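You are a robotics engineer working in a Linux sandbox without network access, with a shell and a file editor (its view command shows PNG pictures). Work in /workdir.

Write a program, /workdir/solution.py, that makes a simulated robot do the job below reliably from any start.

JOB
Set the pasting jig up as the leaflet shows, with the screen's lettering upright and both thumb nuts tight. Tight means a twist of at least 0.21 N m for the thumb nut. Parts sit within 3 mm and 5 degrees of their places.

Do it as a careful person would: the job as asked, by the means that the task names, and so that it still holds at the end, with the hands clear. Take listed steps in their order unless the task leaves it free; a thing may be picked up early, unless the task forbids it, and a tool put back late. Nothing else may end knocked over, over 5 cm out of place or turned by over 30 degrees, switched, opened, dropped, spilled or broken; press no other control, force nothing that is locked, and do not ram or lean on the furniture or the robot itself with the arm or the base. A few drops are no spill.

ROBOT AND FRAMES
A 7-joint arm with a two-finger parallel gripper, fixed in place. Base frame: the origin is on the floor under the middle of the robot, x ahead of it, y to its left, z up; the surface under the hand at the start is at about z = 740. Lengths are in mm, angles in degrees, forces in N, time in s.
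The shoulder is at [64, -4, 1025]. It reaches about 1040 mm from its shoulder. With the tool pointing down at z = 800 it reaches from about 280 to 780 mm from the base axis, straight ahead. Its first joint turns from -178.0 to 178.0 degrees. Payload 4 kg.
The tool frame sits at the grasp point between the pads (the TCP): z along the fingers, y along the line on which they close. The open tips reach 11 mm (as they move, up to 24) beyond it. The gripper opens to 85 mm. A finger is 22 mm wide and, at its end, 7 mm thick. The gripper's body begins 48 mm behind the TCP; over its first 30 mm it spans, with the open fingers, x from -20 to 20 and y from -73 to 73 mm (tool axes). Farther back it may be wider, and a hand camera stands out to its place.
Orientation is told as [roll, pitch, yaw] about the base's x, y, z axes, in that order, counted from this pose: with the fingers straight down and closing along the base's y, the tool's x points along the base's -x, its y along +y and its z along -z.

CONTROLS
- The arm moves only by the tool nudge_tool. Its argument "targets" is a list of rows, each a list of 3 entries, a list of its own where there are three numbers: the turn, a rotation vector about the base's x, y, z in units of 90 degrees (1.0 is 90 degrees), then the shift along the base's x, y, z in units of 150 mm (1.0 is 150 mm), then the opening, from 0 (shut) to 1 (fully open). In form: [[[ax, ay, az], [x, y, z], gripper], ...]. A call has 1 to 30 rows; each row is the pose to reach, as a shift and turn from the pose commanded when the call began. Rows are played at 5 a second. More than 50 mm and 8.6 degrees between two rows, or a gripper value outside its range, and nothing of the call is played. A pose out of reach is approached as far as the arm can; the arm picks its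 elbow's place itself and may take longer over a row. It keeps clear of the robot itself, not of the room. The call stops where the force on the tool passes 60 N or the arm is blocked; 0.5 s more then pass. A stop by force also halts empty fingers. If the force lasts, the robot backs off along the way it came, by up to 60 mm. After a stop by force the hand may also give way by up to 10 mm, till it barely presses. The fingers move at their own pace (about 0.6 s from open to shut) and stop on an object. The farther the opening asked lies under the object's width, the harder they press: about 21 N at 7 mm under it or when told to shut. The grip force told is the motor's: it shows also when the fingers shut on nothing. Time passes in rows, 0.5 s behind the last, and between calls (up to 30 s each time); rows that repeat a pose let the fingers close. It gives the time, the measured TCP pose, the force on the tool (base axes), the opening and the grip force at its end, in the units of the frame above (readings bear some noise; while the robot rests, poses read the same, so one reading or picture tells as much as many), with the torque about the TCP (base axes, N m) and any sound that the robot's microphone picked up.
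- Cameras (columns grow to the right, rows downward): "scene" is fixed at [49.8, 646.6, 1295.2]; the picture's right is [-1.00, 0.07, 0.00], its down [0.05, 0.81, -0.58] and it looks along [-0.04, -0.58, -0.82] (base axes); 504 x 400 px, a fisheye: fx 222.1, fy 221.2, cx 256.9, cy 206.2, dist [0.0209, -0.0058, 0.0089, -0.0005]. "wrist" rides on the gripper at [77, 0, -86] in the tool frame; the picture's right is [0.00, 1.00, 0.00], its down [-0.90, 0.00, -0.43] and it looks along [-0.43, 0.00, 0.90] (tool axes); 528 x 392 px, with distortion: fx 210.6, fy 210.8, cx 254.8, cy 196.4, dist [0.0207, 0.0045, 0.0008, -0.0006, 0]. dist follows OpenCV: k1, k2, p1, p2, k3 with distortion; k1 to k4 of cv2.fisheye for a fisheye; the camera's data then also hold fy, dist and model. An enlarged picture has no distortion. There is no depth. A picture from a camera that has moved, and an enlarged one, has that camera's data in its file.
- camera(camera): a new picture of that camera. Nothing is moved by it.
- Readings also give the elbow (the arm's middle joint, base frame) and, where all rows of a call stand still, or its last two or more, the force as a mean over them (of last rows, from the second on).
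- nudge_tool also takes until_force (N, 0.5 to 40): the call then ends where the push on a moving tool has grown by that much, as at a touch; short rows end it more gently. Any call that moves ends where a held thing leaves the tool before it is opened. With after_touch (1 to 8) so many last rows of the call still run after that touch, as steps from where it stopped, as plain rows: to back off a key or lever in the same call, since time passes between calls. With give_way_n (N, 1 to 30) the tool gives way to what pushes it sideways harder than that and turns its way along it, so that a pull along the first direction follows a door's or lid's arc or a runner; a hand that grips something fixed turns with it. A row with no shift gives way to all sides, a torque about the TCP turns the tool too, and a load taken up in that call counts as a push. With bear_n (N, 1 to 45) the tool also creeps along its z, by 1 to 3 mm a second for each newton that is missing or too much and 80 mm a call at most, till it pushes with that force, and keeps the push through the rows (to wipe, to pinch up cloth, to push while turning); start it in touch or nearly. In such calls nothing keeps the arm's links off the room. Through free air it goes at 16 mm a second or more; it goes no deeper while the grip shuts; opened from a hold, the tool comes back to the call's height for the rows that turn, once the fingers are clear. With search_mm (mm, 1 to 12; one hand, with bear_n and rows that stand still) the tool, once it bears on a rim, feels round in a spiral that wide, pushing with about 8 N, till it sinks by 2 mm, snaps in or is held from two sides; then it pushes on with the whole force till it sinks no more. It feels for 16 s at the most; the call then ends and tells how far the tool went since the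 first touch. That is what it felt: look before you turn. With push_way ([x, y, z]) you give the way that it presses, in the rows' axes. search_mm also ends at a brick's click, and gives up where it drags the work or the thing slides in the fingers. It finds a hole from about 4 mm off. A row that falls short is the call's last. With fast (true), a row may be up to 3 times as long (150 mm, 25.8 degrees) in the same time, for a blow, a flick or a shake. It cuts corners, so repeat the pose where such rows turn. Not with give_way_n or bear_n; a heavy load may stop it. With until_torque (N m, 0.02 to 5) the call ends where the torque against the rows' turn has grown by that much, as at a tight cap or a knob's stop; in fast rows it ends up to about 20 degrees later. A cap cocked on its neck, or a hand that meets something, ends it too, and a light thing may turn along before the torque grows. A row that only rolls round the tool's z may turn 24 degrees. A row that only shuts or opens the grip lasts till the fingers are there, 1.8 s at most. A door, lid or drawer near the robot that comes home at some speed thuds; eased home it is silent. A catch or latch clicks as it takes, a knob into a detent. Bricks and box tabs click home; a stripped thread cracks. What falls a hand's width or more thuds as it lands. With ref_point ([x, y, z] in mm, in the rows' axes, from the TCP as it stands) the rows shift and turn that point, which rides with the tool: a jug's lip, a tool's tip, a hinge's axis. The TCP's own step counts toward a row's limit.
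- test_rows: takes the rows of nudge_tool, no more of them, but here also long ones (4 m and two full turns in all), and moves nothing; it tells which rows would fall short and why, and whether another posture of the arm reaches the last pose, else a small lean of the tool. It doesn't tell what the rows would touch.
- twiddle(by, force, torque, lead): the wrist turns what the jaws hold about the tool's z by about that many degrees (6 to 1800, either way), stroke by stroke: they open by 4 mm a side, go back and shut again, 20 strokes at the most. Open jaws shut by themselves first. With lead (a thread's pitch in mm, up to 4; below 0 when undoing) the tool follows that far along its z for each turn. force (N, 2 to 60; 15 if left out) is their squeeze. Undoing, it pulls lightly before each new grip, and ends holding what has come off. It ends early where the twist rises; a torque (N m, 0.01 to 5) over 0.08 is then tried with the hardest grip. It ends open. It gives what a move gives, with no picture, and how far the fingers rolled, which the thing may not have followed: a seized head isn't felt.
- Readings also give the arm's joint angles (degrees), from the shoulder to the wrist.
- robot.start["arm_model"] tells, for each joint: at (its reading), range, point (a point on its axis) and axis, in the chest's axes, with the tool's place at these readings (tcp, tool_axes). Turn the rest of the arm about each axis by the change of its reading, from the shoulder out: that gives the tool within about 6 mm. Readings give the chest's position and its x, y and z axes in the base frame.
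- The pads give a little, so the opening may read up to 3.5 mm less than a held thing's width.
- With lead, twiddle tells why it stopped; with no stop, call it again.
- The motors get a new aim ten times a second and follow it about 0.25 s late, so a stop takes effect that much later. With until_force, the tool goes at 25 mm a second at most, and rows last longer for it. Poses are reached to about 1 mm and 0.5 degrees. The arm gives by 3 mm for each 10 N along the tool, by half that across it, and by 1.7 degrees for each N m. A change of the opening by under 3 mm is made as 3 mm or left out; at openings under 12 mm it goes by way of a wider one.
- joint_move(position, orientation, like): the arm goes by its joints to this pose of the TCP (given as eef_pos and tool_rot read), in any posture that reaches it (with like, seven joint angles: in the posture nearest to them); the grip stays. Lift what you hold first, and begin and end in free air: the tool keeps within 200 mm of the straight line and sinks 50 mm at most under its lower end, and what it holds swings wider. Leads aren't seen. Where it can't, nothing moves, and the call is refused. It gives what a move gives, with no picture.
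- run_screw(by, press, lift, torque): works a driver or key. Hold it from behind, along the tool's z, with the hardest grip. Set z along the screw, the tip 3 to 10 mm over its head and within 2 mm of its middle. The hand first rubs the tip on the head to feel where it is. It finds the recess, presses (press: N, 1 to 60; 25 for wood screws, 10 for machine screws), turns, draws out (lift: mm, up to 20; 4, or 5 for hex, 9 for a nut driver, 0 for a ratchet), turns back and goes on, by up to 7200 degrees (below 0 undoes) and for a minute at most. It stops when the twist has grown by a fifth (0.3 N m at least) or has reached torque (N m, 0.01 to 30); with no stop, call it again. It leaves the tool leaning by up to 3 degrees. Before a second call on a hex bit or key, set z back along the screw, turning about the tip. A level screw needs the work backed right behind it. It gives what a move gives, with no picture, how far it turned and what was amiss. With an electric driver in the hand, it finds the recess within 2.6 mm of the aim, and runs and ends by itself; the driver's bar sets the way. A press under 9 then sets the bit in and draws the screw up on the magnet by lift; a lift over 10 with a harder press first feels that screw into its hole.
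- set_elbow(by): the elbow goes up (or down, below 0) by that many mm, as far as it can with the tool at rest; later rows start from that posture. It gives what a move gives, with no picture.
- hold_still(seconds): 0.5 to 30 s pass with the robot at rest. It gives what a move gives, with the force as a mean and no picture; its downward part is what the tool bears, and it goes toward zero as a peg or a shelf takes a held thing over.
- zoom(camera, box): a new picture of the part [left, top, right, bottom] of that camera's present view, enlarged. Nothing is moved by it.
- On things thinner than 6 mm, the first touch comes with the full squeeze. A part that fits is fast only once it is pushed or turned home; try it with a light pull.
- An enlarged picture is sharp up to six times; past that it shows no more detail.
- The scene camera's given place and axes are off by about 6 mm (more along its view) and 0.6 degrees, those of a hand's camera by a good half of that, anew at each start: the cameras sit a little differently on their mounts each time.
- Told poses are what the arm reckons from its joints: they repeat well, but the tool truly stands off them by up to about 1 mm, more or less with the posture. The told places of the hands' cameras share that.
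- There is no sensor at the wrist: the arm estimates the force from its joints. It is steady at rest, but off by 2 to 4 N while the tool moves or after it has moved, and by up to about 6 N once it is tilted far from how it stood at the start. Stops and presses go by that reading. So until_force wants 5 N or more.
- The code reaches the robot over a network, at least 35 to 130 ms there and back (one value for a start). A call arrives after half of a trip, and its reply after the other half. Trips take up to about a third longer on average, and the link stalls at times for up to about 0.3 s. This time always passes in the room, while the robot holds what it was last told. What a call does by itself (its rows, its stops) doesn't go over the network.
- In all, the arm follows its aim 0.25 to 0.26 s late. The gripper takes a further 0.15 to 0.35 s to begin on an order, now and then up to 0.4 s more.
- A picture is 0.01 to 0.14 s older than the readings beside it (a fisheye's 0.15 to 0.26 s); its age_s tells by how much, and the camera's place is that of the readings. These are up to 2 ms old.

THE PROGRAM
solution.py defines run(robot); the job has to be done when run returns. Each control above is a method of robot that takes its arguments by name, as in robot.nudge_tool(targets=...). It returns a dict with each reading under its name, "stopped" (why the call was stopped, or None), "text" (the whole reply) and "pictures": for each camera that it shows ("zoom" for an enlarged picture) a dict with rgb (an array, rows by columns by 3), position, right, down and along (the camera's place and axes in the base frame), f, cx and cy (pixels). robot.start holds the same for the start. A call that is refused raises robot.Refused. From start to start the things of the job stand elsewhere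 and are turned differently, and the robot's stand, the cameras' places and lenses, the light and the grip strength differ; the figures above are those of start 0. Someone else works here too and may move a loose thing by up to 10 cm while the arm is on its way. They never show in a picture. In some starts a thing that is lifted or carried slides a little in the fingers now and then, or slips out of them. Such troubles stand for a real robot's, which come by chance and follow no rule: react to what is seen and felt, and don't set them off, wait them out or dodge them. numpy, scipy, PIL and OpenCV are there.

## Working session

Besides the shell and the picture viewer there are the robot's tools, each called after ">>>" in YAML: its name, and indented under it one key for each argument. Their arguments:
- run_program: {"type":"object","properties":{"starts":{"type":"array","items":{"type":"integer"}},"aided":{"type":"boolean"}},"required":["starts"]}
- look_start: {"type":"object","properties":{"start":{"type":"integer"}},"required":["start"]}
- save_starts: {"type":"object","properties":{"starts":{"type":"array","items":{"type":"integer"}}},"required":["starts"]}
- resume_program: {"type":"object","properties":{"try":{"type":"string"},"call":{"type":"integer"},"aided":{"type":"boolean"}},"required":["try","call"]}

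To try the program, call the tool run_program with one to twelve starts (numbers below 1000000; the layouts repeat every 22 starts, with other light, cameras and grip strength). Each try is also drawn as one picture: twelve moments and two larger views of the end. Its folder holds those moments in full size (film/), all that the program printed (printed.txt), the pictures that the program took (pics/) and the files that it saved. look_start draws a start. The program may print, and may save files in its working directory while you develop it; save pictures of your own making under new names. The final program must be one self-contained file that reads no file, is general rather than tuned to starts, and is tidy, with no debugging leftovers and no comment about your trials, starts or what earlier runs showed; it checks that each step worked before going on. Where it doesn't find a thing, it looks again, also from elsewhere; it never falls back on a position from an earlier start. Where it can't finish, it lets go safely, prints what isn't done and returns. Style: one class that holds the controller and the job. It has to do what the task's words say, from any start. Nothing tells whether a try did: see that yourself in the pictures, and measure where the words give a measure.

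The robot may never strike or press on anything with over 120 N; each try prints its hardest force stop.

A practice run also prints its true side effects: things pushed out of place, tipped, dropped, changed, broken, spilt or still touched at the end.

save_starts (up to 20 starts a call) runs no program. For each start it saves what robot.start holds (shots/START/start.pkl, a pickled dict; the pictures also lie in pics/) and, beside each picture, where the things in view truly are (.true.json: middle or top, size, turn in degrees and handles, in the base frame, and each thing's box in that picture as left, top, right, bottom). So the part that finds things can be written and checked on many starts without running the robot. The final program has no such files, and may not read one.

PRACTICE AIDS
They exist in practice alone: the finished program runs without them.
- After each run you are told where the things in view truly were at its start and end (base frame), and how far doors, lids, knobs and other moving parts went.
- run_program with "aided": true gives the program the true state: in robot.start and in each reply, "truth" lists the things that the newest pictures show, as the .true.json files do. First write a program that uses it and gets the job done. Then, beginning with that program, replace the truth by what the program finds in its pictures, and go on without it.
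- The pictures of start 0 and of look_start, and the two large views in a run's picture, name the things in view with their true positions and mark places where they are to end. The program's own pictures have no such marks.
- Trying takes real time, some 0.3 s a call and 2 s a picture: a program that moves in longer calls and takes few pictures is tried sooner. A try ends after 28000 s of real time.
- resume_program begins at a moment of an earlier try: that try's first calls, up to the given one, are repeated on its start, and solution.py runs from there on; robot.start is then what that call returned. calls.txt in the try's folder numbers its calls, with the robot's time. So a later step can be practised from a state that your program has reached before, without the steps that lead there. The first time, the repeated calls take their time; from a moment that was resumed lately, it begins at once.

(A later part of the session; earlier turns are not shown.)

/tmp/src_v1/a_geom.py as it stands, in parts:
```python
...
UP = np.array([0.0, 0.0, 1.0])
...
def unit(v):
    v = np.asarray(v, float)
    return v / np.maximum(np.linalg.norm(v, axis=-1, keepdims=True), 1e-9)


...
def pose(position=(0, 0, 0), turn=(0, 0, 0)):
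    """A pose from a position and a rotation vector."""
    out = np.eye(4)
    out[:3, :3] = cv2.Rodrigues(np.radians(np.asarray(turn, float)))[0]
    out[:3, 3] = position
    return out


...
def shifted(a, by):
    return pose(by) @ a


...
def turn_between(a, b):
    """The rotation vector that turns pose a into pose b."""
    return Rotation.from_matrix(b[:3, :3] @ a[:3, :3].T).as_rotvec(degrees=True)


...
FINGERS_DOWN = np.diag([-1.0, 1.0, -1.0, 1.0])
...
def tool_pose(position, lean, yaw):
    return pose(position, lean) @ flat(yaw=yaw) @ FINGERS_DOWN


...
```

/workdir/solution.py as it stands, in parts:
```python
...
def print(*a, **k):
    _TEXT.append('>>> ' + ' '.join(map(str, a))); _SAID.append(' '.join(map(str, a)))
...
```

```bash
cd /workdir && cat dev/trace.py && ls dev runs && cat dev/replay.py
```

```text
# ============================ development tracing (not part of the final program)
import pickle, sys, time, traceback
np.set_printoptions(precision=2, suppress=True, linewidth=200)
_LOG = []
_T0 = time.time()
def _e(A, B, axes=np.eye(4)):
    R = axes[:3, :3].T
    return np.r_[R @ (A - B)[:3, 3], R @ turn_between(B, A)]
_TEXT = []; _SAID = []
_print = print
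def print(*a, **k):
    _TEXT.append('>>> ' + ' '.join(map(str, a))); _SAID.append(' '.join(map(str, a)))
def _p(s, *a):
    _TEXT.append(' '.join(map(str, ('[%3d %4.0f]' % (s.calls, s.t), *a))))
_note = JigSetter.note
_ELBOW = []
def note(s, reply):
    s.calls = getattr(s, 'calls', -1) + 1; t0 = getattr(s, 't', 0); s.t = reply.get('t', 0); s.reply = reply
    _note(s, reply)
    _ELBOW.append((s.calls, s.t - t0, *s.elbow, *elbow_of(wrist_of(s.tool)), *s.tool[:3, 3], *reply.get('joint angles', reply.get('joint_angles', []))))
    extra = [l for l in reply['text'].split('\n') if not l.startswith(('t:', 'eef_pos', 'tool_rot', 'ft_force', 'wrist_torque', 'gripper_width', 'finger_force', 'joint', 'elbow', 'chest', 'mean force', 'zoom', 'picture', 'camera', 'truth'))]
    if s.calls and (reply.get('stopped') or (extra and 'zoom' not in reply.get('pictures', {}))):
        _p(s, '   ~', ' | '.join(extra).replace("the force on the tool changed by as much as was asked; the commanded pose now lies on the row's line, as far along as the tool got", 'TOUCH')[:260], 'F', reply['ft_force'], 'w', s.width)
    return reply
JigSetter.note = note
def _state(s):
    return dict(calls=s.calls, tool=s.tool.copy(), width=s.width, mount=s.mount.copy(), wood=s.wood,
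                things=[(t.kind, t.pose.copy(), t.seat.name if t.seat else None, t is s.held) for t in s.things],
                home=s.home, spots=s.spots, last_seen=s.last_seen)
_snap = JigSetter.snap
def snap(s, point, half):
    v = _snap(s, point, half); s.calls += 1; v.call = s.calls
    f = sys._getframe(1); who = f.f_code.co_name
    if who == 'look':
        f = f.f_back
        while f.f_code.co_name.startswith('<'): f = f.f_back
        who = f.f_code.co_name
    _LOG.append(('snap', who, _state(s)))
    return v
JigSetter.snap = snap
_judge = judge
_LAST = []
def judge(view, kind, place, others=()):
    r = _judge(view, kind, place, others); _LAST.append(r); return r
def _wrap(name, before=None, after=None):
    f = getattr(JigSetter, name)
    def g(s, *a, **k):
        b = before(s, *a, **k) if before else None
        del _LAST[:]
        try:
            r = f(s, *a, **k)
        except RuntimeError:
            _LOG.append(('fail', name, _state(s))); _p(s, '   failed', name, _q()); raise
        _LOG.append(('after', name, _state(s)))
        if after: after(s, b, r, *a, **k)
        return r
    setattr(JigSetter, name, g)
def _q(): return ' '.join('%.2f/%.2f/%.2f' % (r.edges, r.colour, r.share) for r in _LAST[:1] + sorted(_LAST[1:], key=lambda r: -r.edges)[:1])
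def _new(s, b): return [(t.kind, middle(t).round().tolist(), round(angle_between(t.pose[:3, 2], UP))) for t in s.things if not any(t is o for o in b)]
_wrap('find_jig', None, lambda s, b, r: _p(s, 'found jig', _q()))
_wrap('find_leaflet', None, lambda s, b, r: _p(s, 'found leaflet', _q()))
_wrap('calibrate', None, lambda s, b, r: _p(s, 'cal', _e(s.mount, np.eye(4)), s.jig.pose[:3, 3], heading(s.jig.pose[:3, 0]).round(1), s.wood, [round(r.edges, 2) for r in _LAST]))
_wrap('search', lambda s, *a: list(s.things), lambda s, b, r, *a: _p(s, 'search', _new(s, b), 'missing', s.missing()))
_wrap('search_near', lambda s, *a: list(s.things), lambda s, b, r, p: _p(s, 'near', p.round(), _new(s, b), 'missing', s.missing()))
_wrap('locate_jig', lambda s, *a: s.jig.pose, lambda s, b, r, *a: _p(s, '  jig', r, _e(s.jig.pose, b), _q()))
_wrap('locate_part', lambda s, t, v: t.pose, lambda s, b, r, t, v: _p(s, '  part', t.kind, r, _e(t.pose, b), _q()))
_wrap('locate_held', lambda s: s.held.pose, lambda s, b, r: _p(s, '  held', _e(s.held.pose, b, s.tool), _q()))
_wrap('choose', None, lambda s, b, r, seat: _p(s, 'PLAN', seat.name, 'direct' if r[1] else 'STAGED', 'cost %.0f w %.0f tilt %.0f roll %.0f/%.0f' % (r[0].cost, r[0].width, angle_between((r[0].thing.pose @ r[0].turned @ r[0].tool)[:3, 2], -UP), posture(r[0].thing.pose @ r[0].turned @ r[0].tool)[2], posture(r[0].goal @ r[0].tool)[2])))
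_wrap('grasp', None, lambda s, b, r, plan: _p(s, ' grasped', s.width, s.reply['finger_force']))
_wrap('lower', lambda s, place, h: _e(s.held.pose, place), lambda s, b, r, place, h: _p(s, '  lower', r, 'from', b, 'to', _e(s.held.pose, place)))
_wrap('insert', None, lambda s, b, r, seat, plan: _p(s, ' inserted', seat.name, _e(s.held.pose, s.jig.pose @ seat.pose)[:3]))
_wrap('inspect', None, lambda s, b, r, t: _p(s, ' SEATED', t.seat.name, _e(t.pose, s.jig.pose @ t.seat.pose, s.jig.pose)[:3], '%.1f' % s.astray(t.seat, t.pose), '%.2f/%.2f' % max((r.edges, r.colour) for r in _LAST if r.kind == t.kind)))
_wrap('put_down', None, lambda s, b, r, *a: _p(s, ' put down'))
_wrap('draw_in', None, lambda s, b, r, *a: _p(s, ' DRAWN', _e(s.jig.pose, s.home)))
def _verdict(truth):
    names = {'small chalkboard': 'chalkboard', 'framed screen': 'screen', 'stop peg': 'peg', 'toe clamp': 'clamp', 'thumb nut': 'nut', 'orange squeegee': 'squeegee'}
    j = [t for t in truth if t['name'] == 'pasting jig'][0]; J = flat(*j['centre'][:2], BENCH, j['yaw']); worst = []
    for seat in SEATS:
        P = J @ seat.pose; c = apply(P, SHAPES[seat.kind].centre)
        ts = [t for t in truth if names.get(t['name']) == seat.kind]
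        if not ts: worst.append((99, 99, seat.name)); continue
        t = min(ts, key=lambda t: np.linalg.norm(t['centre'] - c)); per = LOOKS[seat.kind][2]
        a = 0 if per < 90 else abs((t['yaw'] - heading(P[:3, 0]) + per / 2) % per - per / 2)
        worst.append((round(float(np.linalg.norm(t['centre'] - c)), 1), round(max(float(a), min(t['tilt'], 180 - t['tilt']) if seat.kind == 'peg' else t['tilt'])), seat.name))
    return ('GOOD' if all(w[0] <= 2.5 and w[1] <= 4 for w in worst) else 'BAD'), max(worst), max(worst, key=lambda w: w[1])
_run = run
def run(robot):
    class R:
        def __getattr__(self, name):
            f = getattr(robot, name)
            if name != 'zoom': return f
            def g(**k):
                r = f(**k); _LOG.append(('truth', r.get('truth'), None)); return r
            return g
    try:
        _run(R())
    except Exception:
        print(traceback.format_exc()[-700:])
    pickle.dump(_LOG, open('log.pkl', 'wb')); pickle.dump(_ELBOW, open('elbow.pkl', 'wb'))
    open('trace.txt', 'w').write('\n'.join(_TEXT) + '\n')
    truth = [e[1] for e in _LOG if e[0] == 'truth']
    _print('; '.join(_SAID)[:600])
    try: _print('real', round(time.time() - _T0), 'cpu', round(time.process_time()), *(_verdict(truth[-1]) if truth and truth[-1] else ()))
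    except Exception as e: _print('no verdict', e)
dev:
cal.pkl
cal21.pkl
data.py
held.py
lib0.py
m1.py
m2.py
m3.py
meas.py
photo.py
replay.py
slides.py
sub.py
survey_tmp.py
t1.py
t10.py
t11.py
t12.py
t13.py
t14.py
t15.py
t16.py
t17.py
t18.py
t19.py
t2.py
t20.py
t3.py
t4.py
t5.py
t6.py
t7.py
t8.py
t9.py
tile.py
trace.py

runs:
002_start1
004_start2
005_start2
006_start2
007_start21
008_start21
009_start21
010_start21
011_start21
012_start21
013_start21
014_start21
015_start100
015_start101
016_start100
016_start101
017_start102
017_start103
017_start104
017_start105
017_start106
017_start107
017_start108
017_start109
017_start110
017_start111
018_start112
018_start113
018_start114
018_start115
018_start116
018_start117
018_start118
018_start119
018_start120
018_start121
019_start0
019_start21
020_start0
020_start21
021_start0
021_start19
021_start21
021_start3
022_start21
023_start202
023_start203
023_start204
023_start206
023_start208
023_start210
exec(open('/workdir/dev/data.py').read())
class Run:
    def __init__(s,d):
        s.d=d if os.path.isdir(d) else glob.glob('/workdir/runs/'+d+'*')[0]
        s.log=pickle.load(open(s.d+'/log.pkl','rb')); s.files=pics(s.d); s.snaps={}; truth=None; k=0
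        for i,e in enumerate(s.log):
            if e[0]=='truth': truth=e[1]
            if e[0]=='snap':
                after=next((x[2] for x in s.log[i:] if x[0] in('after','fail')),e[2])
                s.snaps[e[2]['calls']]=Record(who=e[1],state=e[2],after=after,file=s.files[k],truth=truth); k+=1
    def view(s,c):
        n=s.snaps[c]; st=n.state; p=load_pic(n.file)
        v=make_view(p,st['mount'],st['wood'] if st['wood'] is not None else wood_colour(p['rgb']),(fingers(round(st['width'])),st['tool'])); v.raw=p['rgb']; return v
    def things(s,c,which='after'):
        return [Record(kind=k,pose=T,seat=seat,held=h) for k,T,seat,h in getattr(s.snaps[c],which)['things']]
    def show(s,c,which='after',hand=False,draw=True):
        v=s.view(c); th=[(t.kind,t.pose) for t in s.things(c,which) if (project(v,middle(t))>-300).all() and (project(v,middle(t))<900).all() and pixel_size(v,middle(t))>0]
        im=overlay(v,th if draw else [],1,hand); cv2.putText(im,'%s %d %s'%(s.d.split('start')[-1],c,s.snaps[c].who),(5,16),0,.55,(255,255,255),2); return im
if __name__=='__main__' and len(sys.argv)>2 and sys.argv[0].endswith('replay.py'):
    ims=[]
    for a in sys.argv[1:]:
        if '_' in a: r=Run(a)
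        elif a=='list': print([(c,n.who) for c,n in r.snaps.items()])
        else: ims.append(r.show(int(a.rstrip('sr')),'state' if a[-1]=='s' else 'after',draw=a[-1]!='r'))
    if ims: sheet(ims,min(3,len(ims)) if len(ims)!=4 else 2)
```

View /workdir/start0/pics/000_scene.png

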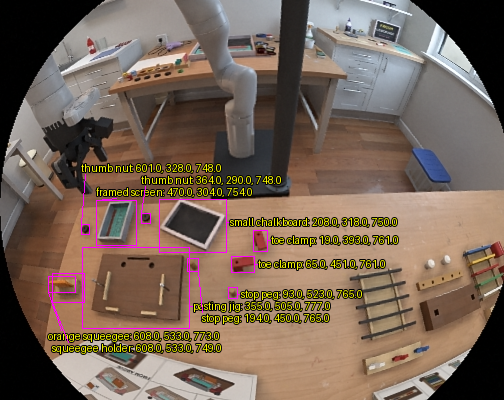

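```bash
cd /workdir && cat dev/data.py && ls runs/023_start202 && grep -n -v "  jig \|  held " runs/023_start202/trace.txt | cut -c1-260 | sed -n 1,90p
```

```text
import json,glob,os,sys,cv2,numpy as np,pickle,time
np.set_printoptions(precision=2,suppress=True,linewidth=160)
for _f in sorted(glob.glob('/workdir/src/[a-d]_*.py')): exec(compile(open(_f).read(),_f,'exec'))
NAMES={'pasting jig':'jig','small chalkboard':'chalkboard','framed screen':'screen','stop peg':'peg','toe clamp':'clamp','thumb nut':'nut','orange squeegee':'squeegee','squeegee holder':'holder','leaflet':'leaflet'}
_c=np.array([-0.4314,0,0.9021]); _c/=np.linalg.norm(_c)
CAMF=frame([0,1,0],np.cross(_c,[0,1,0]),_c,CAMERA)
def load_pic(f):
    j=json.load(open(f[:-4]+'.json')); j['rgb']=cv2.imread(f)[...,::-1].copy(); return j
def load_view(f,mount=np.eye(4),opening=85,wood=None):
    p=load_pic(f); e=frame(p['right'],p['down'],p['along'],p['position'])
    u,_,vt=np.linalg.svd(e[:3,:3]); e[:3,:3]=u@vt
    v=make_view(p,mount,wood_colour(p["rgb"][::4,::4]) if wood is None else wood,(fingers(opening),e@inverse(CAMF))); v.name=f; v.raw=p['rgb']; return v
def truth_pose(t):
    k=NAMES[t['name']]; T=flat(*t['centre'],t['yaw'])@pose(-SHAPES[k].centre)
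    if k=='nut': T=T@flat(yaw=18)
    T[2,3]=BENCH+(5 if k=='squeegee' else 0)
    return k,T
def load_truth(d):
    out=[]
    for t in json.load(open(d+'/truth.json'))['truth']:
        if t['name'] in NAMES:
            k,T=truth_pose(t)
            if not any(k==a and np.linalg.norm(T[:3,3]-b[:3,3])<5 for a,b in out): out.append((k,T))
    if not any(k=='holder' for k,_ in out):
        T=[T for k,T in out if k=='squeegee'][0]; out.append(('holder',shifted(T,[0,0,-5])))
    return out
DIRS=sorted(glob.glob('/workdir/runs/01[678]_start1*'))
def pics(d): return sorted(glob.glob(d+'/pics/*zoom.png'))
def overlay(v,things,scale=1,hand=False,im=None):
    im=np.ascontiguousarray(v.raw[...,::-1]) if im is None else im
    if im.mean()<60: im=cv2.convertScaleAbs(im,alpha=2.5)
    im=cv2.resize(im,None,fx=scale,fy=scale,interpolation=cv2.INTER_CUBIC)
    for i,(k,T) in enumerate(things):
        P=apply(T,shown_edges(v,SHAPES[k],T,[Record(kind=a,pose=b) for j,(a,b) in enumerate(things) if j!=i and a!='holder'])[0][:,:3]); ok=slice(None)
        for u in project(v,P[ok]): cv2.circle(im,tuple((((u+.5)*scale-.5)*16).round().astype(int).tolist()),10,(0,255,0),-1,cv2.LINE_AA,4)
    if hand:
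        s,T=v.hand; g=np.stack(np.meshgrid(np.arange(0,528,2),np.arange(0,393,2)),-1).reshape(-1,2)
        m=hidden(on_level(v,g,BENCH),v.eye[:3,3],s,T,-.6).reshape(197,264).astype(np.uint8)
        for c in cv2.findContours(m,cv2.RETR_LIST,cv2.CHAIN_APPROX_NONE)[0]: cv2.polylines(im,[c*2*scale],True,(255,255,0),1)
    return im
def sheet(ims,cols,out='/workdir/view/t.png'):
    ims=list(ims)
    while len(ims)%cols: ims.append(ims[0]*0)
    cv2.imwrite(out,np.vstack([np.hstack(ims[i:i+cols]) for i in range(0,len(ims),cols)]))

def on_level(view, pixels, z):
    rays = np.insert((np.asarray(pixels, float) - view.centre) / view.f, 2, 1.0, axis=-1) @ view.eye[:3, :3].T
    return view.eye[:3, 3] + rays * (z - view.eye[2, 3]) / np.minimum(rays[..., 2:], -0.05)
def err(A,B):
    D=inverse(B)@A; return np.r_[(A-B)[:3,3],turn_between(B,A)]
calls.txt
elbow.pkl
film
film.png
log.pkl
pics
printed.txt
solution.py
trace.txt
1:[  2    4] found jig 0.37/0.40/1.00 0.92/0.81/1.00
2:[  4    7] found leaflet 0.40/0.75/0.84 1.00/0.78/0.82
3:[ 17   24] cal [ 1.58 -2.51 -2.59  0.    0.09 -0.33] [453.81 506.16 740.  ] 0.2 [229.  181.  142.5] [0.95, 0.88, 0.94, 0.9, 0.92, 0.96]
4:[ 29   38] search [('screen', [678.0, 322.0, 754.0], 0), ('chalkboard', [340.0, 334.0, 750.0], 0), ('holder', [678.0, 480.0, 749.0], 0), ('squeegee', [678.0, 480.0, 772.0], 0), ('clamp', [146.0, 453.0, 760.0], 0), ('clamp', [205.0, 337.0, 760.0], 0), ('nut',
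5:[ 29   38] PLAN chalkboard direct cost 6 w 10 tilt 0 roll -46/-50
6:[ 32   58]   part chalkboard True [-0.96  0.43  0.24  0.01 -0.09  0.03] 0.99/0.92/0.84 0.99/0.93/0.84
7:[ 35   63]  grasped 9.9 30.6
12:[ 44   76]   lower True from [ 0.26 -0.14 11.9   0.11 -0.03 -0.14] to [ 0.71  0.14  0.31 -0.09  0.07 -0.14]
13:[ 44   76]  inserted chalkboard [0.71 0.14 0.31]
15:[ 49   81]  SEATED chalkboard [ 0.55  0.19 -0.24] 0.9 1.00/0.94
16:[ 49   81] PLAN right stop peg direct cost 6 w 16 tilt 0 roll 22/45
17:[ 53   99]   part peg True [-0.01 -0.18  0.1   0.12  0.01  0.91] 0.96/0.74/1.00 0.96/0.74/1.00
18:[ 56  105]  grasped 16.0 30.3
27:[ 75  122]   lower True from [-0.01  0.45 18.99  0.32 -0.07  0.14] to [ 0.39  0.16 -0.05 -0.08 -0.18  0.14]
28:[ 75  122]  inserted right stop peg [ 0.39  0.16 -0.05]
30:[ 80  127]  SEATED right stop peg [ 0.36 -0.25 -0.03] 0.4 0.94/0.57
31:[ 80  127] PLAN left stop peg direct cost 6 w 16 tilt 0 roll 5/38
32:[ 84  140]   part peg True [ 0.22 -0.19  0.06  0.08  0.02 -1.91] 0.92/0.67/1.00 0.92/0.67/1.00
33:[ 87  145]  grasped 15.5 31.1
42:[106  163]   lower True from [ 0.47 -0.42 17.96 -0.35 -0.06  0.17] to [ 0.    0.08 -0.22 -0.16  0.04 -0.13]
43:[106  163]  inserted left stop peg [ 0.    0.08 -0.22]
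45:[111  168]  SEATED left stop peg [-0.16  0.23  0.07] 0.3 0.92/0.62
46:[111  168] PLAN screen direct cost 11 w 7 tilt 0 roll -11/-50
47:[115  174]   part screen True [-0.58 -0.33  0.38  0.06 -0.05  0.14] 0.94/0.80/0.86 0.94/0.80/0.86
48:[120  182]  grasped 6.9 31.0
53:[129  197]   lower True from [-0.42  0.11 18.96 -0.43  0.22  0.07] to [-0.34  0.75 -0.21  0.27  0.12  0.07]
54:[129  197]  inserted screen [0.51 1.25 0.36]
56:[134  201]  SEATED screen [1.02 0.89 0.24] 1.5 1.00/0.91
57:[134  201] PLAN right toe clamp direct cost 10 w 22 tilt 10 roll -40/-50
58:[137  206]   part clamp True [ 0.02 -0.65 -0.35  0.11 -0.16  0.28] 0.92/0.91/1.00 0.92/0.91/1.00
59:[140  211]  grasped 22.0 30.9
64:[153  230]   lower True from [-0.68  0.53 57.62 -0.06  0.06  0.28] to [-0.19 -0.18 -1.38 -0.06 -0.04 -0.22]
65:[153  230]  inserted right toe clamp [-0.19 -0.18 -1.38]
67:[158  234]  SEATED right toe clamp [ 0.73 -0.21 -0.77] 1.2 1.00/0.95
68:[158  234] PLAN left toe clamp direct cost 2 w 22 tilt 0 roll 84/-60
69:[163  242]   part clamp True [ 0.95 -0.39 -0.23  0.09  0.19  0.01] 1.00/0.93/1.00 1.00/0.95/1.00
70:[166  247]  grasped 22.0 30.9
71:[168  250]    ~ stopped in row 4: the held thing left the tool; the commanded pose is now the measured one F [-1.1, -0.5, -2.0] w 0.0
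72:[168  250]    failed insert 
73:>>> the clamp slipped out of the fingers
74:[175  257] near [206. 338. 824.] [('clamp', [166.0, 298.0, 751.0], 90)] missing []
75:[175  257] search [('clamp', [166.0, 298.0, 751.0], 90)] missing []
76:[175  257] PLAN left toe clamp STAGED cost 90 w 53 tilt 25 roll 81/-93
77:[179  280]   part clamp True [ 1.46  0.   -0.65 -0.07 -0.22 -0.01] 0.96/0.77/1.00 0.96/0.77/1.00
78:[184  288]  grasped 52.4 30.5
80:[191  301]    ~ out of reach, approached as far as the arm can: row 6 (row 6: the arm would meet the robot's body; short by 5.0 mm and 0.0 degrees) F [0.1, 0.2, 1.6] w 52.4
81:[192  302]    ~ out of reach, approached as far as the arm can: row 3 (row 3: the arm would meet the robot's body; short by 4.0 mm and 0.0 degrees) F [0.2, 0.0, 1.6] w 52.4
82:[195  306]  put down
83:[202  317] near [340. 333. 826.] [('clamp', [407.0, 320.0, 751.0], 90)] missing []
84:[202  317] search [('clamp', [407.0, 320.0, 751.0], 90)] missing []
85:[202  317] PLAN left toe clamp STAGED cost 83 w 53 tilt 20 roll -9/-94
86:[205  327]   part clamp True [-0.92 -0.67 -0.76 -0.09  0.03  0.1 ] 1.00/0.43/1.00 1.00/0.43/1.00
87:[208  332]  grasped 52.4 30.7
89:[214  344]    ~ out of reach, approached as far as the arm can: row 1 (row 1: the arm would meet the robot's body; short by 4.0 mm and 0.0 degrees) F [0.4, -0.2, -0.2] w 52.4
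90:[215  345]    ~ out of reach, approached as far as the arm can: row 3 (row 3: the arm would meet the robot's body; short by 4.0 mm and 0.0 degrees) F [0.6, -0.2, -0.3] w 52.4
91:[218  349]  put down
92:[225  359] near [341. 333. 850.] [('clamp', [468.0, 230.0, 752.0], 90)] missing []
93:[225  359] search [('clamp', [468.0, 230.0, 752.0], 90)] missing []
94:[225  359] PLAN left toe clamp STAGED cost 82 w 53 tilt 15 roll 32/-96
95:[228  371]   part clamp True [-0.72 -1.14 -0.84 -0.11 -0.02  0.34] 0.98/0.59/1.00 0.98/0.59/1.00
96:[232  378]  grasped 52.4 30.7
97:[235  387]    ~ out of reach, approached as far as the arm can: row 19 (row 19: the arm would meet the robot's body; short by 8.0 mm and 5.0 degrees) F [0.7, -1.5, 1.9] w 52.4
98:[237  388]    ~ out of reach, approached as far as the arm can: row 1 (row 1: the arm would meet the robot's body; short by 8.0 mm and 5.0 degrees) F [-0.7, 1.4, 0.9] w 52.4
99:[238  389]    ~ out of reach, approached as far as the arm can: row 1 (row 1: the arm would meet the robot's body; short by 9.0 mm and 5.0 degrees) F [-0.6, 1.4, 0.8] w 52.4
100:[238  389]    failed put_down 
101:>>> the arm did not get to where it was sent
103:[247  407]  put down
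104:[247  407] PLAN left toe clamp STAGED cost 84 w 53 tilt 15 roll 33/-96
105:[251  415]   part clamp True [ 0.29  0.49 -0.29 -0.05 -0.03 -0.07] 0.96/0.58/1.00 0.96/0.58/1.00
106:[254  421]  grasped 52.4 30.5
107:[257  429]    ~ out of reach, approached as far as the arm can: row 19 (row 19: the arm would meet the robot's body; short by 9.0 mm and 5.0 degrees) F [1.2, -2.0, 2.3] w 52.4
108:[259  431]    ~ out of reach, approached as far as the arm can: row 1 (row 1: the arm would meet the robot's body; short by 9.0 mm and 5.0 degrees) F [0.8, -2.0, 0.7] w 52.4
109:[260  431]    ~ out of reach, approached as far as the arm can: row 1 (row 1: the arm would meet the robot's body; short by 9.0 mm and 5.0 degrees) F [-1.7, 0.8, 2.4] w 52.4
110:[260  431]    failed put_down 
111:>>> the arm did not get to where it was sent
113:[268  449]  put down
114:[268  449] PLAN left toe clamp STAGED cost 84 w 53 tilt 15 roll 32/-96
115:[272  457]   part clamp True [ 1.24  0.85 -0.24 -0.03 -0.02 -0.21] 1.00/0.63/1.00 1.00/0.63/1.00
116:[277  465]  grasped 52.4 30.8
117:[280  473]    ~ out of reach, approached as far as the arm can: row 19 (row 19: the arm would meet the robot's body; short by 9.0 mm and 6.0 degrees) F [-1.2, -1.0, 2.3] w 52.4
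118:[282  474]    ~ out of reach, approached as far as the arm can: row 1 (row 1: the arm would meet the robot's body; short by 5.0 mm and 3.0 degrees) F [0.3, -1.2, 0.6] w 52.4
119:[283  475]    ~ out of reach, approached as far as the arm can: row 1 (row 1: the arm would meet the robot's body; short by 8.0 mm and 5.0 degrees) F [0.4, -1.1, 0.6] w 52.4
120:[283  475]    failed put_down 
121:>>> the arm did not get to where it was sent
123:[292  493]  put down
124:[292  493] PLAN left toe clamp STAGED cost 84 w 53 tilt 15 roll 32/-96
125:[296  501]   part clamp True [ 0.32  0.65 -0.22 -0.01 -0.02  0.19] 0.97/0.62/1.00 0.97/0.62/1.00
126:[300  508]  grasped 52.4 30.4
127:[303  516]    ~ out of reach, approached as far as the arm can: row 19 (row 19: the arm would meet the robot's body; short by 8.0 mm and 5.0 degrees) F [0.7, -1.7, 1.4] w 52.4
128:[305  518]    ~ out of reach, approached as far as the arm can: row 2 (row 2: the arm would meet the robot's body; short by 8.0 mm and 5.0 degrees) F [-2.3, -0.7, 1.3] w 52.4
```

```bash
cd /workdir && cut -c1-220 runs/023_start203/trace.txt | sed -n 1,140p
```

```text
[  2    4] found jig 0.97/0.88/0.99 0.97/0.88/0.99
[  4    7] found leaflet 0.35/0.63/0.77 0.99/0.74/0.79
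[ 17   25] cal [-0.99  0.95 -2.97  0.29  0.04  0.01] [353.68 604.22 740.04] 0.0 [203. 150. 114.] [0.94, 0.93, 0.9, 0.91, 0.87, 0.93]
[ 29   40] search [('screen', [422.0, 415.0, 754.0], 0), ('chalkboard', [232.0, 421.0, 750.0], 0), ('holder', [604.0, 614.0, 749.0], 0), ('squeegee', [604.0, 614.0, 773.0], 0), ('clamp', [95.0, 436.0, 761.0], 0), ('clamp
[ 29   40] PLAN chalkboard direct cost 6 w 10 tilt 0 roll -63/-62
[ 32   60]   part chalkboard False [0. 0. 0. 0. 0. 0.] 0.56/0.42/0.81 0.69/0.74/0.72
[ 32   60]    failed grasp 0.56/0.42/0.81 0.69/0.74/0.72
>>> the chalkboard is not where it was
[ 39   70] near [232. 421. 750.] [('chalkboard', [231.0, 390.0, 750.0], 0)] missing []
[ 39   70] search [('chalkboard', [231.0, 390.0, 750.0], 0)] missing []
[ 39   70] PLAN chalkboard direct cost 6 w 10 tilt 0 roll -61/-62
[ 42   76]   part chalkboard True [-0.08 -0.02 -0.18  0.   -0.02 -0.04] 0.99/0.93/0.81 0.99/0.93/0.81
[ 47   83]  grasped 10.1 36.4
[ 51   89]   held [-0.17  0.61 -0.03 -0.12  0.14 -0.16] 0.95/0.78/0.76 0.95/0.78/0.76
[ 52   89]   jig True [-0.24  0.04 -0.26  0.03 -0.01 -0.06] 0.98/0.76/0.33
[ 54   94]   held [ 0.08 -0.19  0.01  0.02 -0.04 -0.03] 0.95/0.74/0.76 0.95/0.74/0.76
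[ 55   94]   jig True [ 0.35 -0.07 -0.19 -0.02 -0.08  0.  ] 0.99/0.46/0.33
[ 56   97]   lower True from [ 0.35  0.37 12.34  0.39 -0.12 -0.25] to [ 0.2   0.35  0.57 -0.01 -0.01 -0.15]
[ 56   97]  inserted chalkboard [0.2  0.35 0.57]
[ 61  102]   jig True [-0.06  0.13  0.33  0.13  0.07 -0.1 ] 0.97/0.65/0.55
[ 61  102]  SEATED chalkboard [0.1  0.2  0.17] 0.5 0.99/0.88
[ 61  102] PLAN right stop peg direct cost 6 w 16 tilt 0 roll 10/32
[ 65  120]   part peg True [ 0.3  -0.18  0.01 -0.    0.03 -3.25] 0.91/0.78/1.00 0.91/0.78/1.00
[ 71  128]  grasped 16.0 36.6
[ 75  134]   held [-0.61 -0.02  0.23 -0.85  0.24 -0.01] 0.94/0.43/0.88 0.95/0.43/0.88
[ 77  134]   jig True [ 0.14 -0.32  0.09 -0.18  0.    0.18] 0.97/0.74/0.67
[ 80  140]   held [-0.27 -0.08  0.17  0.22  0.06 -0.03] 0.95/0.56/0.88 0.95/0.56/0.88
[ 82  140]   jig True [ 0.16 -0.05 -0.08  0.06 -0.   -0.03] 0.95/0.83/0.49
[ 83  140]   held [ 0.04  0.22 -0.34  0.    0.04 -0.04] 0.97/0.55/0.89 0.97/0.55/0.89
[ 85  140]   jig True [-0.   -0.05 -0.05 -0.02  0.01  0.  ] 0.96/0.82/0.49
[ 87  143]   held [ 0.28 -0.2   0.11 -0.06 -0.01 -0.02] 0.85/0.27/0.88 0.87/0.27/0.88
[ 89  143]   jig True [-0.3   0.13  0.27 -0.   -0.03 -0.01] 0.97/0.83/0.42
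[ 90  148]   lower True from [ 0.33  0.01 17.64  0.14 -0.04  0.01] to [ 0.43  0.41 -0.26  0.14 -0.04  0.01]
[ 90  148]  inserted right stop peg [ 0.43  0.41 -0.26]
[ 95  152]   jig True [ 0.05  0.09 -0.13  0.03 -0.01  0.01] 0.97/0.84/0.51
[ 95  152]  SEATED right stop peg [ 0.46 -0.04 -0.  ] 0.5 0.90/0.70
[ 95  152] PLAN left stop peg direct cost 6 w 16 tilt 0 roll 5/25
[ 99  163]   part peg True [ 0.45  0.26 -0.07 -0.04  0.06  6.29] 0.91/0.74/1.00 0.91/0.74/1.00
[103  169]  grasped 15.5 37.3
[107  175]   held [-0.65 -0.23  1.18 -0.99  0.06 -0.02] 0.97/0.57/0.86 0.97/0.57/0.86
[109  175]   jig True [ 0.12 -0.24 -0.19 -0.05  0.17  0.05] 0.96/0.58/0.66
[112  180]   held [-0.03  0.48  0.27 -0.01  0.15 -0.01] 0.97/0.50/0.89 0.97/0.50/0.89
[114  180]   jig True [ 0.17  0.01  0.33  0.03  0.01 -0.04] 0.97/0.49/0.47
[118  184]   held [ 0.07 -0.15  0.17  0.05  0.02  0.  ] 0.97/0.63/0.88 0.97/0.63/0.88
[120  184]   jig True [-0.06 -0.01 -0.27  0.03 -0.04  0.01] 0.97/0.51/0.48
[121  184]   held [-0.12  0.21 -0.07 -0.04 -0.    0.01] 0.97/0.55/0.90 0.97/0.55/0.90
[123  184]   jig True [-0.    0.03 -0.02 -0.02  0.03 -0.01] 0.96/0.50/0.48
[125  187]   held [-0.41 -0.55  0.15  0.23 -0.23 -0.04] 0.90/0.31/0.87 0.90/0.33/0.88
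[127  187]   jig True [ 0.02 -0.01  0.29  0.01 -0.02 -0.04] 0.98/0.50/0.41
[128  191]   lower True from [-0.06 -0.07 17.59 -0.12  0.24  0.29] to [ 0.19 -0.15 -0.21 -0.12  0.24 -0.21]
[128  191]  inserted left stop peg [ 0.19 -0.15 -0.21]
[133  195]   jig True [-0.03  0.1  -0.18 -0.01  0.03  0.04] 0.98/0.46/0.50
[133  195]  SEATED left stop peg [0.21 0.31 0.09] 0.4 0.90/0.78
[133  195] PLAN screen direct cost 10 w 7 tilt 0 roll -69/-63
[137  203]   part screen True [-0.24 -0.36  0.02  0.06  0.07 -0.09] 0.95/0.83/0.86 0.95/0.83/0.86
[140  208]  grasped 7.1 36.2
[144  214]   held [-0.43  0.41 -0.26  0.05  0.17 -0.15] 0.94/0.79/0.79 0.94/0.79/0.79
[145  214]   jig True [-0.33  0.13 -0.26  0.04 -0.18 -0.03] 0.95/0.64/0.40
[147  218]   held [ 0.58 -0.04 -0.    0.01 -0.1  -0.  ] 0.98/0.75/0.79 0.98/0.75/0.79
[148  218]   jig True [-0.01  0.05 -0.14 -0.04 -0.02 -0.05] 0.94/0.68/0.36
[149  222]   lower True from [ 0.58 -0.19 19.44 -0.22 -0.24  0.05] to [0.47 0.79 0.02 0.28 0.15 0.05]
[149  222]  inserted screen [0.7  1.12 0.73]
[154  226]   jig True [ 0.15 -0.05  0.19 -0.02  0.07  0.01] 0.94/0.62/0.49
[154  226]  SEATED screen [0.51 0.99 0.46] 1.3 0.97/0.85
[154  226] PLAN right toe clamp direct cost 21 w 22 tilt 15 roll -47/-63
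[157  233]   part clamp True [ 0.28 -1.34 -0.48  0.01 -0.05  0.14] 0.92/0.92/1.00 0.92/0.92/1.00
[160  238]  grasped 22.1 36.5
[164  245]   held [-0.3   0.35  0.88  0.26  0.18  0.2 ] 1.00/0.72/0.82 1.00/0.72/0.82
[166  245]   jig True [-0.28 -0.44 -0.29  0.07 -0.12  0.06] 0.95/0.51/0.29
[168  247]   held [-0.03  0.05  0.34 -0.13  0.02  0.01] 1.00/0.78/0.82 1.00/0.78/0.82
[170  247]   jig True [ 0.31  0.26 -0.07 -0.01 -0.05  0.01] 0.94/0.47/0.28
[173  257]   lower True from [-0.18  0.36 58.28  0.03  0.15 -0.1 ] to [ 0.08 -0.24 -0.99  0.03 -0.45 -0.2 ]
[173  257]  inserted right toe clamp [ 0.08 -0.24 -0.99]
[178  262]   jig True [-0.08 -0.26 -0.01 -0.01  0.2   0.03] 0.95/0.44/0.32
[178  262]  SEATED right toe clamp [ 0.12 -0.13 -0.61] 0.7 0.88/0.93
[178  262] PLAN left toe clamp direct cost 1 w 22 tilt 0 roll -16/-73
[182  268]   part clamp True [ 0.39 -0.84 -0.81  0.35 -0.08 -0.26] 1.00/0.89/1.00 1.00/0.89/1.00
[185  274]  grasped 22.1 37.2
[189  280]   held [-0.66  0.93  0.37 -0.18  0.12 -0.26] 0.98/0.67/0.84 0.98/0.67/0.84
[191  280]   jig True [ 0.04  0.3   0.23 -0.04  0.06 -0.01] 0.99/0.70/0.36
[193  282]   held [ 0.28  0.05 -0.57 -0.09  0.04 -0.1 ] 0.99/0.70/0.84 0.99/0.70/0.84
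[195  282]   jig True [ 0.1  -0.22  0.12  0.01 -0.02  0.03] 1.00/0.71/0.34
[198  293]   lower True from [-0.79  0.06 57.95 -0.37  0.24  0.21] to [-0.07  0.52 -0.47  0.22 -0.06 -0.19]
[198  293]  inserted left toe clamp [-0.07  0.52 -0.47]
[203  298]   jig True [-0.16  0.05 -0.12  0.01  0.03 -0.05] 0.99/0.72/0.34
[203  298]  SEATED left toe clamp [ 0.07  0.61 -0.85] 1.3 1.00/0.95
[207  302]   part clamp True [-0.2   0.08 -0.41 -0.02 -0.14  0.04] 0.99/0.93/0.92 0.99/0.93/0.92
[210  308]  grasped 22.1 36.8
[212  310]   jig True [ 0.28 -5.59 -0.27  0.03  0.02  2.83] 0.99/0.40/0.25
[219  318]   jig True [-0.43 -0.09  0.01 -0.01 -0.02 -0.03] 0.88/0.52/0.33
[219  318]  SEATED right toe clamp [-0.08 -0.67 -0.49] 1.1 0.91/0.96
[219  318]  DRAWN [ -9.66 -16.64  -0.29   0.02  -0.01  -7.21]
[219  318] PLAN right thumb nut direct cost 20 w 28 tilt 0 roll -39/-46
[223  330]   part nut True [-0.28 -0.75 -0.3   0.1   0.04 -4.19] 1.00/0.59/1.00 1.00/0.55/1.00
[226  336]  grasped 27.5 37.0
[230  342]   held [ 0.02  0.58  0.19 -0.13 -0.18 -0.14] 0.93/0.28/0.83 0.93/0.28/0.83
[232  342]   jig True [ 0.06 -0.16  0.07  0.05  0.01  0.11] 0.94/0.53/0.43
[234  344]   held [ 0.13 -0.21 -0.61  0.04 -0.02 -0.16] 0.97/0.38/0.82 0.97/0.38/0.82
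[236  344]   jig True [-0.28  0.2   0.4  -0.02  0.04  0.01] 0.88/0.44/0.40
[237  347]   lower True from [ 0.29 -0.88 15.9   0.03  0.18 -0.01] to [-0.05  0.06  6.3  -0.09  0.26 -0.01]
[237  347]  inserted right thumb nut [-0.05  0.06  6.3 ]
[242  352]   jig True [ 0.48  0.15 -0.54 -0.03 -0.07  0.07] 0.97/0.57/0.42
[242  352]  SEATED right thumb nut [0.13 0.14 6.21] 0.3 0.98/0.61
[248  424]    ~ fingers rolled: 900.0 | strokes: 6 F [1.1, 2.6, 0.3] w 41.6
[253  429]   jig True [-0.31  0.11  0.53 -0.07 -0.04 -0.06] 0.97/0.59/0.54
[253  429]  SEATED right thumb nut [-0.02  0.31  3.04] 0.3 0.96/0.51
[260  505]    ~ fingers rolled: 900.0 | strokes: 6 F [1.2, 4.3, 0.3] w 41.6
[265  509]   jig True [-0.01 -0.02  0.02  0.03  0.02 -0.01] 0.98/0.60/0.54
[265  509]  SEATED right thumb nut [-0.03  0.51  0.38] 0.5 0.96/0.52
[269  558]    ~ fingers rolled: 370.0 | strokes: 5 | stopped: the twist at the wrist rose to the torque asked for F [-0.2, 3.8, -1.1] w 41.6
[274  562]   jig True [ 0.35  0.09 -0.    0.21  0.02 -0.1 ] 0.89/0.57/0.55
[274  562]  SEATED right thumb nut [-0.03 -0.04 -0.37] 0.4 0.95/0.54
[280  582]    ~ fingers rolled: 1.0 | strokes: 2 | stopped: the twist at the wrist rose to the torque asked for F [2.1, 1.9, -0.7] w 43.7
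[285  586]   jig True [-0.02 -0.27 -0.06 -0.04 -0.01  0.08] 0.87/0.55/0.56
[285  586]  SEATED right thumb nut [-0.12 -0.12 -0.64] 0.7 0.92/0.50
[285  586] PLAN left thumb nut STAGED cost 16 w 28 tilt 5 roll 15/-32
[288  596]   part nut True [ 0.22 -1.08 -0.55  0.03 -0.03  3.46] 0.96/0.55/1.00 0.97/0.55/1.00
[291  601]  grasped 27.5 37.3
[295  610]   held [-0.31 -0.02  0.51 -0.18  0.04  0.02] 0.96/0.31/0.83 0.96/0.31/0.83
[301  624]  put down
[301  624] PLAN left thumb nut direct cost 6 w 28 tilt 0 roll 6/10
[305  630]   part nut True [ 0.94  0.04 -0.3   0.02  0.05  0.13] 0.91/0.57/1.00 0.92/0.57/1.00
[308  635]  grasped 27.5 36.7
[312  641]   held [-0.1  -0.49  0.35  0.07 -0.43 -0.18] 0.96/0.41/0.83 0.96/0.41/0.83
[314  641]   jig True [ 0.14 -0.05 -0.44 -0.04  0.14 -0.  ] 0.92/0.47/0.53
[316  643]   held [ 0.06  0.11 -0.41 -0.13  0.09 -0.12] 0.98/0.58/0.83 0.98/0.58/0.83
[318  643]   jig True [-0.21 -0.44  0.08 -0.04 -0.07 -0.07] 0.93/0.42/0.49
[319  646]   lower True from [ 0.64  0.26 16.08 -0.07  0.31  0.07] to [ 0.02 -0.19  5.98  0.46 -0.26  0.06]
[319  646]  inserted left thumb nut [ 0.02 -0.19  5.98]
[324  650]   jig True [-0.05  0.28 -0.11  0.03  0.05  0.08] 0.87/0.54/0.59
[324  650]  SEATED left thumb nut [ 0.09 -0.11  5.61] 0.2 0.98/0.60
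[330  722]    ~ fingers rolled: 900.0 | strokes: 6 F [3.0, 2.1, 0.8] w 42.4
[335  726]   jig True [-0.67  0.38  0.25 -0.16  0.11  0.02] 0.97/0.39/0.49
[335  726]  SEATED left thumb nut [-0.26  0.37  2.88] 0.4 0.98/0.54
[340  800]    ~ fingers rolled: 900.0 | strokes: 6 F [3.1, 3.9, 0.2] w 42.8
[345  804]   jig True [-0.13 -0.04  0.1   0.01  0.02 -0.03] 0.99/0.36/0.48
[345  804]  SEATED left thumb nut [-0.22  0.33  0.45] 0.4 0.96/0.34
[349  845]    ~ fingers rolled: 342.0 | strokes: 4 | stopped: the twist at the wrist rose to the torque asked for F [-0.9, 2.7, 0.1] w 43.7
[354  849]   jig True [ 0.13 -0.07 -0.53  0.01 -0.03  0.18] 0.97/0.61/0.34
[354  849]  SEATED left thumb nut [-0.34 -0.06 -0.23] 0.4 1.00/0.56
```

```bash
cd /workdir && cat src/a_geom.py src/b_shapes.py src/c_vision.py src/d_plan.py > solution.py && cat >> solution.py <<'EOF'

def run(robot):
    import time
    r = robot.start
    turn = Rotation.from_euler("xyz", r["tool_rot"], degrees=True).as_rotvec(degrees=True)
    tool = pose(r["eef_pos"], turn) @ FINGERS_DOWN
    def rows(poses):
        return [[(turn_between(tool, p) / 90).tolist(), ((p - tool)[:3, 3] / 150).tolist(), 0.6] for p in poses]
    def test(poses):
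        t = time.time()
        try:
            rep = robot.test_rows(targets=rows(poses))
            print(round(time.time() - t, 2), {k: v for k, v in rep.items() if k != 'truth'})
        except Exception as e:
            print('EXC', repr(e))
    print(r.keys()); print(r['arm_model'] if 'arm_model' in r else None)
    test([shifted(tool, UP * 30)])
    test([shifted(tool, UP * 30), shifted(tool, (600, 600, 0))])
    test([shifted(tool, UP * 100), tool_pose((340, 333, 900), (0, 0, 0), 225), tool_pose((340, 333, 770), np.cross(-UP, unit([1, 0.3, 0])) * 65, 200), tool_pose((340, 333, 770), np.cross(-UP, unit([1, 1, 0])) * 65, 225)])
    test([shifted(tool, UP * 100), tool_pose((340, 333, 900), (0, 0, 0), 225), tool_pose((340, 333, 770), np.cross(-UP, unit([0, 1, 0])) * 65, 270)])
    print(robot.hold_still(seconds=0.5)['t'], r['t'])
EOF
```

```text
(no output)
```

>>> resume_program:
  try: "023_start202"
  call: 184

```text
start 202: the program ran to its end; ended at 289 s after 5 calls; force stops 0; side effects: jig clamp1 is still touched; picture: runs/024_start202/film.png
truly, at the start (base frame, mm): pasting jig middle [455.0, 505.0, 777.0], turned 0.0 degrees; small chalkboard middle [341.0, 332.0, 750.0], turned -1.0 degrees; framed screen middle [679.0, 320.0, 754.0], turned 13.0 degrees; toe clamp middle [148.0, 452.0, 761.0], turned -137.0 degrees; stop peg middle [254.0, 443.0, 765.0], turned -156.0 degrees; toe clamp middle [207.0, 336.0, 761.0], turned 148.0 degrees; stop peg middle [112.0, 545.0, 765.0], turned -128.0 degrees; orange squeegee middle [679.0, 478.0, 773.0], turned -1.0 degrees; thumb nut middle [524.0, 390.0, 748.0], turned -166.0 degrees; thumb nut middle [745.0, 614.0, 748.0], turned 164.0 degrees
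truly, at the end (base frame, mm): pasting jig middle [455.0, 505.0, 777.0], turned 0.0 degrees; small chalkboard middle [456.0, 517.0, 770.0], turned 0.0 degrees; framed screen middle [456.0, 518.0, 778.0], turned 0.0 degrees; toe clamp middle [543.0, 517.0, 781.0], turned 180.0 degrees; toe clamp middle [168.0, 298.0, 751.0], turned 90.0 degrees; stop peg middle [410.0, 451.0, 771.0], turned -126.0 degrees; orange squeegee middle [679.0, 478.0, 773.0], turned -1.0 degrees; thumb nut middle [524.0, 390.0, 748.0], turned -166.0 degrees; spacer strip middle [-190.0, 515.0, 756.0], turned 0.0 degrees; spacer strip middle [-190.0, 554.0, 756.0], turned 0.0 degrees; spacer strip middle [-190.0, 593.0, 756.0], turned 0.0 degrees; strip rest middle [-190.0, 593.0, 746.0], turned 0.0 degrees
dict_keys(['stopped', 'text', 't', 'eef_pos', 'tool_rot', 'ft_force', 'mean force', 'wrist_torque', 'gripper_width', 'finger_force', 'joint angles', 'elbow', "joints allow a turn about the tool's z of", 'chest position', 'chest axes', 'pictures', 'arm_model'])
{'at': [72.14, 18.82, -5.52, 83.54, 1.75, 77.7, 102.34], 'range': [[-175.0, 175.0], [-126.0, 126.0], [-175.0, 175.0], [2.0, 145.0], [-175.0, 175.0], [-117.0, 117.0], [-175.0, 175.0]], 'point': [[60.0, 0.0, -128.4], [65.1, -1.7, 0.0], [92.0, 61.0, 199.1], [106.6, 127.0, 398.5], [143.6, 327.4, 354.3], [165.4, 428.6, 331.8], [165.1, 428.7, 164.4]], 'axis': [[0.0, 0.0, 1.0], [-0.9518, 0.3068, 0.0], [-0.099, -0.3071, -0.9465], [-0.9753, 0.2188, 0.031], [-0.2074, -0.9549, 0.2126], [-0.9772, 0.2125, 0.0011], [0.001, -0.0007, 1.0]], 'slides': [False, False, False, False, False, False, False], 'tcp': [165.0, 428.8, 22.3], 'tool_axes': [[-1.0, -0.0012, 0.001], [-0.0012, 1.0, 0.0007], [-0.001, 0.0007, -1.0]]}
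0.13 {'stopped': None, 'text': 'every row is in reach', 'every row is in reach': '', 'pictures': {}}
0.33 {'stopped': None, 'text': 'would fall short: row 2 (row 2: joint 4 at its end (1 is at the shoulder); short by 332.0 mm and 0.0 degrees; no clear posture reaches the last pose from here)', 'would fall short': 'row 2 (row 2: joint 4 at its end (1 is at the shoulder); short by 332.0 mm and 0.0 degrees; no clear posture reaches the last pose from here)', 'pictures': {}}
0.52 {'stopped': None, 'text': 'would fall short: row 3, 4 (row 3: joint 6, 7 at its end (1 is at the shoulder); short by 3.0 mm and 2.0 degrees; no clear posture reaches the last pose from here; it does with the tool turned by [11.0, -11.0, 0.0] degrees about the base axes)', 'would fall short': 'row 3, 4 (row 3: joint 6, 7 at its end (1 is at the shoulder); short by 3.0 mm and 2.0 degrees; no clear posture reaches the last pose from here; it does with the tool turned by [11.0, -11.0, 0.0] degrees about the base axes)', 'pictures': {}}
0.15 {'stopped': None, 'text': 'every row is in reach', 'every row is in reach': '', 'pictures': {}}
288.9 287.6
```

```bash
cd /workdir && for d in runs/01[5678]_* runs/02[0-3]_*; do echo "== $d: $(grep -h -i 'slip\|not where\|otherwise\|jig is\|left the tool\|moved' $d/printed.txt $d/trace.txt 2>/dev/null | cut -c1-90 | sort | uniq -c | head -4 | tr '\n' ';')"; done | cut -c1-330
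```

```text
== runs/015_start100: 
== runs/015_start101: 
== runs/016_start100: 
== runs/016_start101: 
== runs/017_start102: 
== runs/017_start103: 
== runs/017_start104: 
== runs/017_start105: 
== runs/017_start106: 
== runs/017_start107: 
== runs/017_start108: 
== runs/017_start109: 
== runs/017_start110: 
== runs/017_start111: 
== runs/018_start112: 
== runs/018_start113: 
== runs/018_start114: 
== runs/018_start115: 
== runs/018_start116: 
== runs/018_start117: 
== runs/018_start118: 
== runs/018_start119: 
== runs/018_start120: 
== runs/018_start121: 
== runs/020_start0:       1     raise RuntimeError("the jig is not where it was");      1 RuntimeError: the jig is not where it was;      1 the jig is not where it was;
== runs/020_start21:       1     raise RuntimeError("the jig is not where it was");      1 RuntimeError: the jig is not where it was;      2 the jig is not where it was;
== runs/021_start0: 
== runs/021_start19:       1 >>> the squeegee is not where it was;      1 the squeegee is not where it was;
== runs/021_start21: 
== runs/021_start3: 
== runs/022_start21: 
== runs/023_start202:       1 >>> the clamp slipped out of the fingers;      1 [168  250]    ~ stopped in row 4: the held thing left the tool; the commanded pose is now ;      1 the clamp slipped out of the fingers; the arm did not get to where it was sent; the arm di;
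== runs/023_start203:       1 >>> the chalkboard is not where it was;      1 the chalkboard is not where it was;
== runs/023_start204: 
== runs/023_start206: 
== runs/023_start208:       1 >>> the clamp is not where it was;      9 >>> the nut is not where it was;      1 >>> the nut slipped out of the fingers;      1 [282  609]    ~ heard: thud | stopped in row 2: the held thing left the tool; the commande;
== runs/023_start210: 
```

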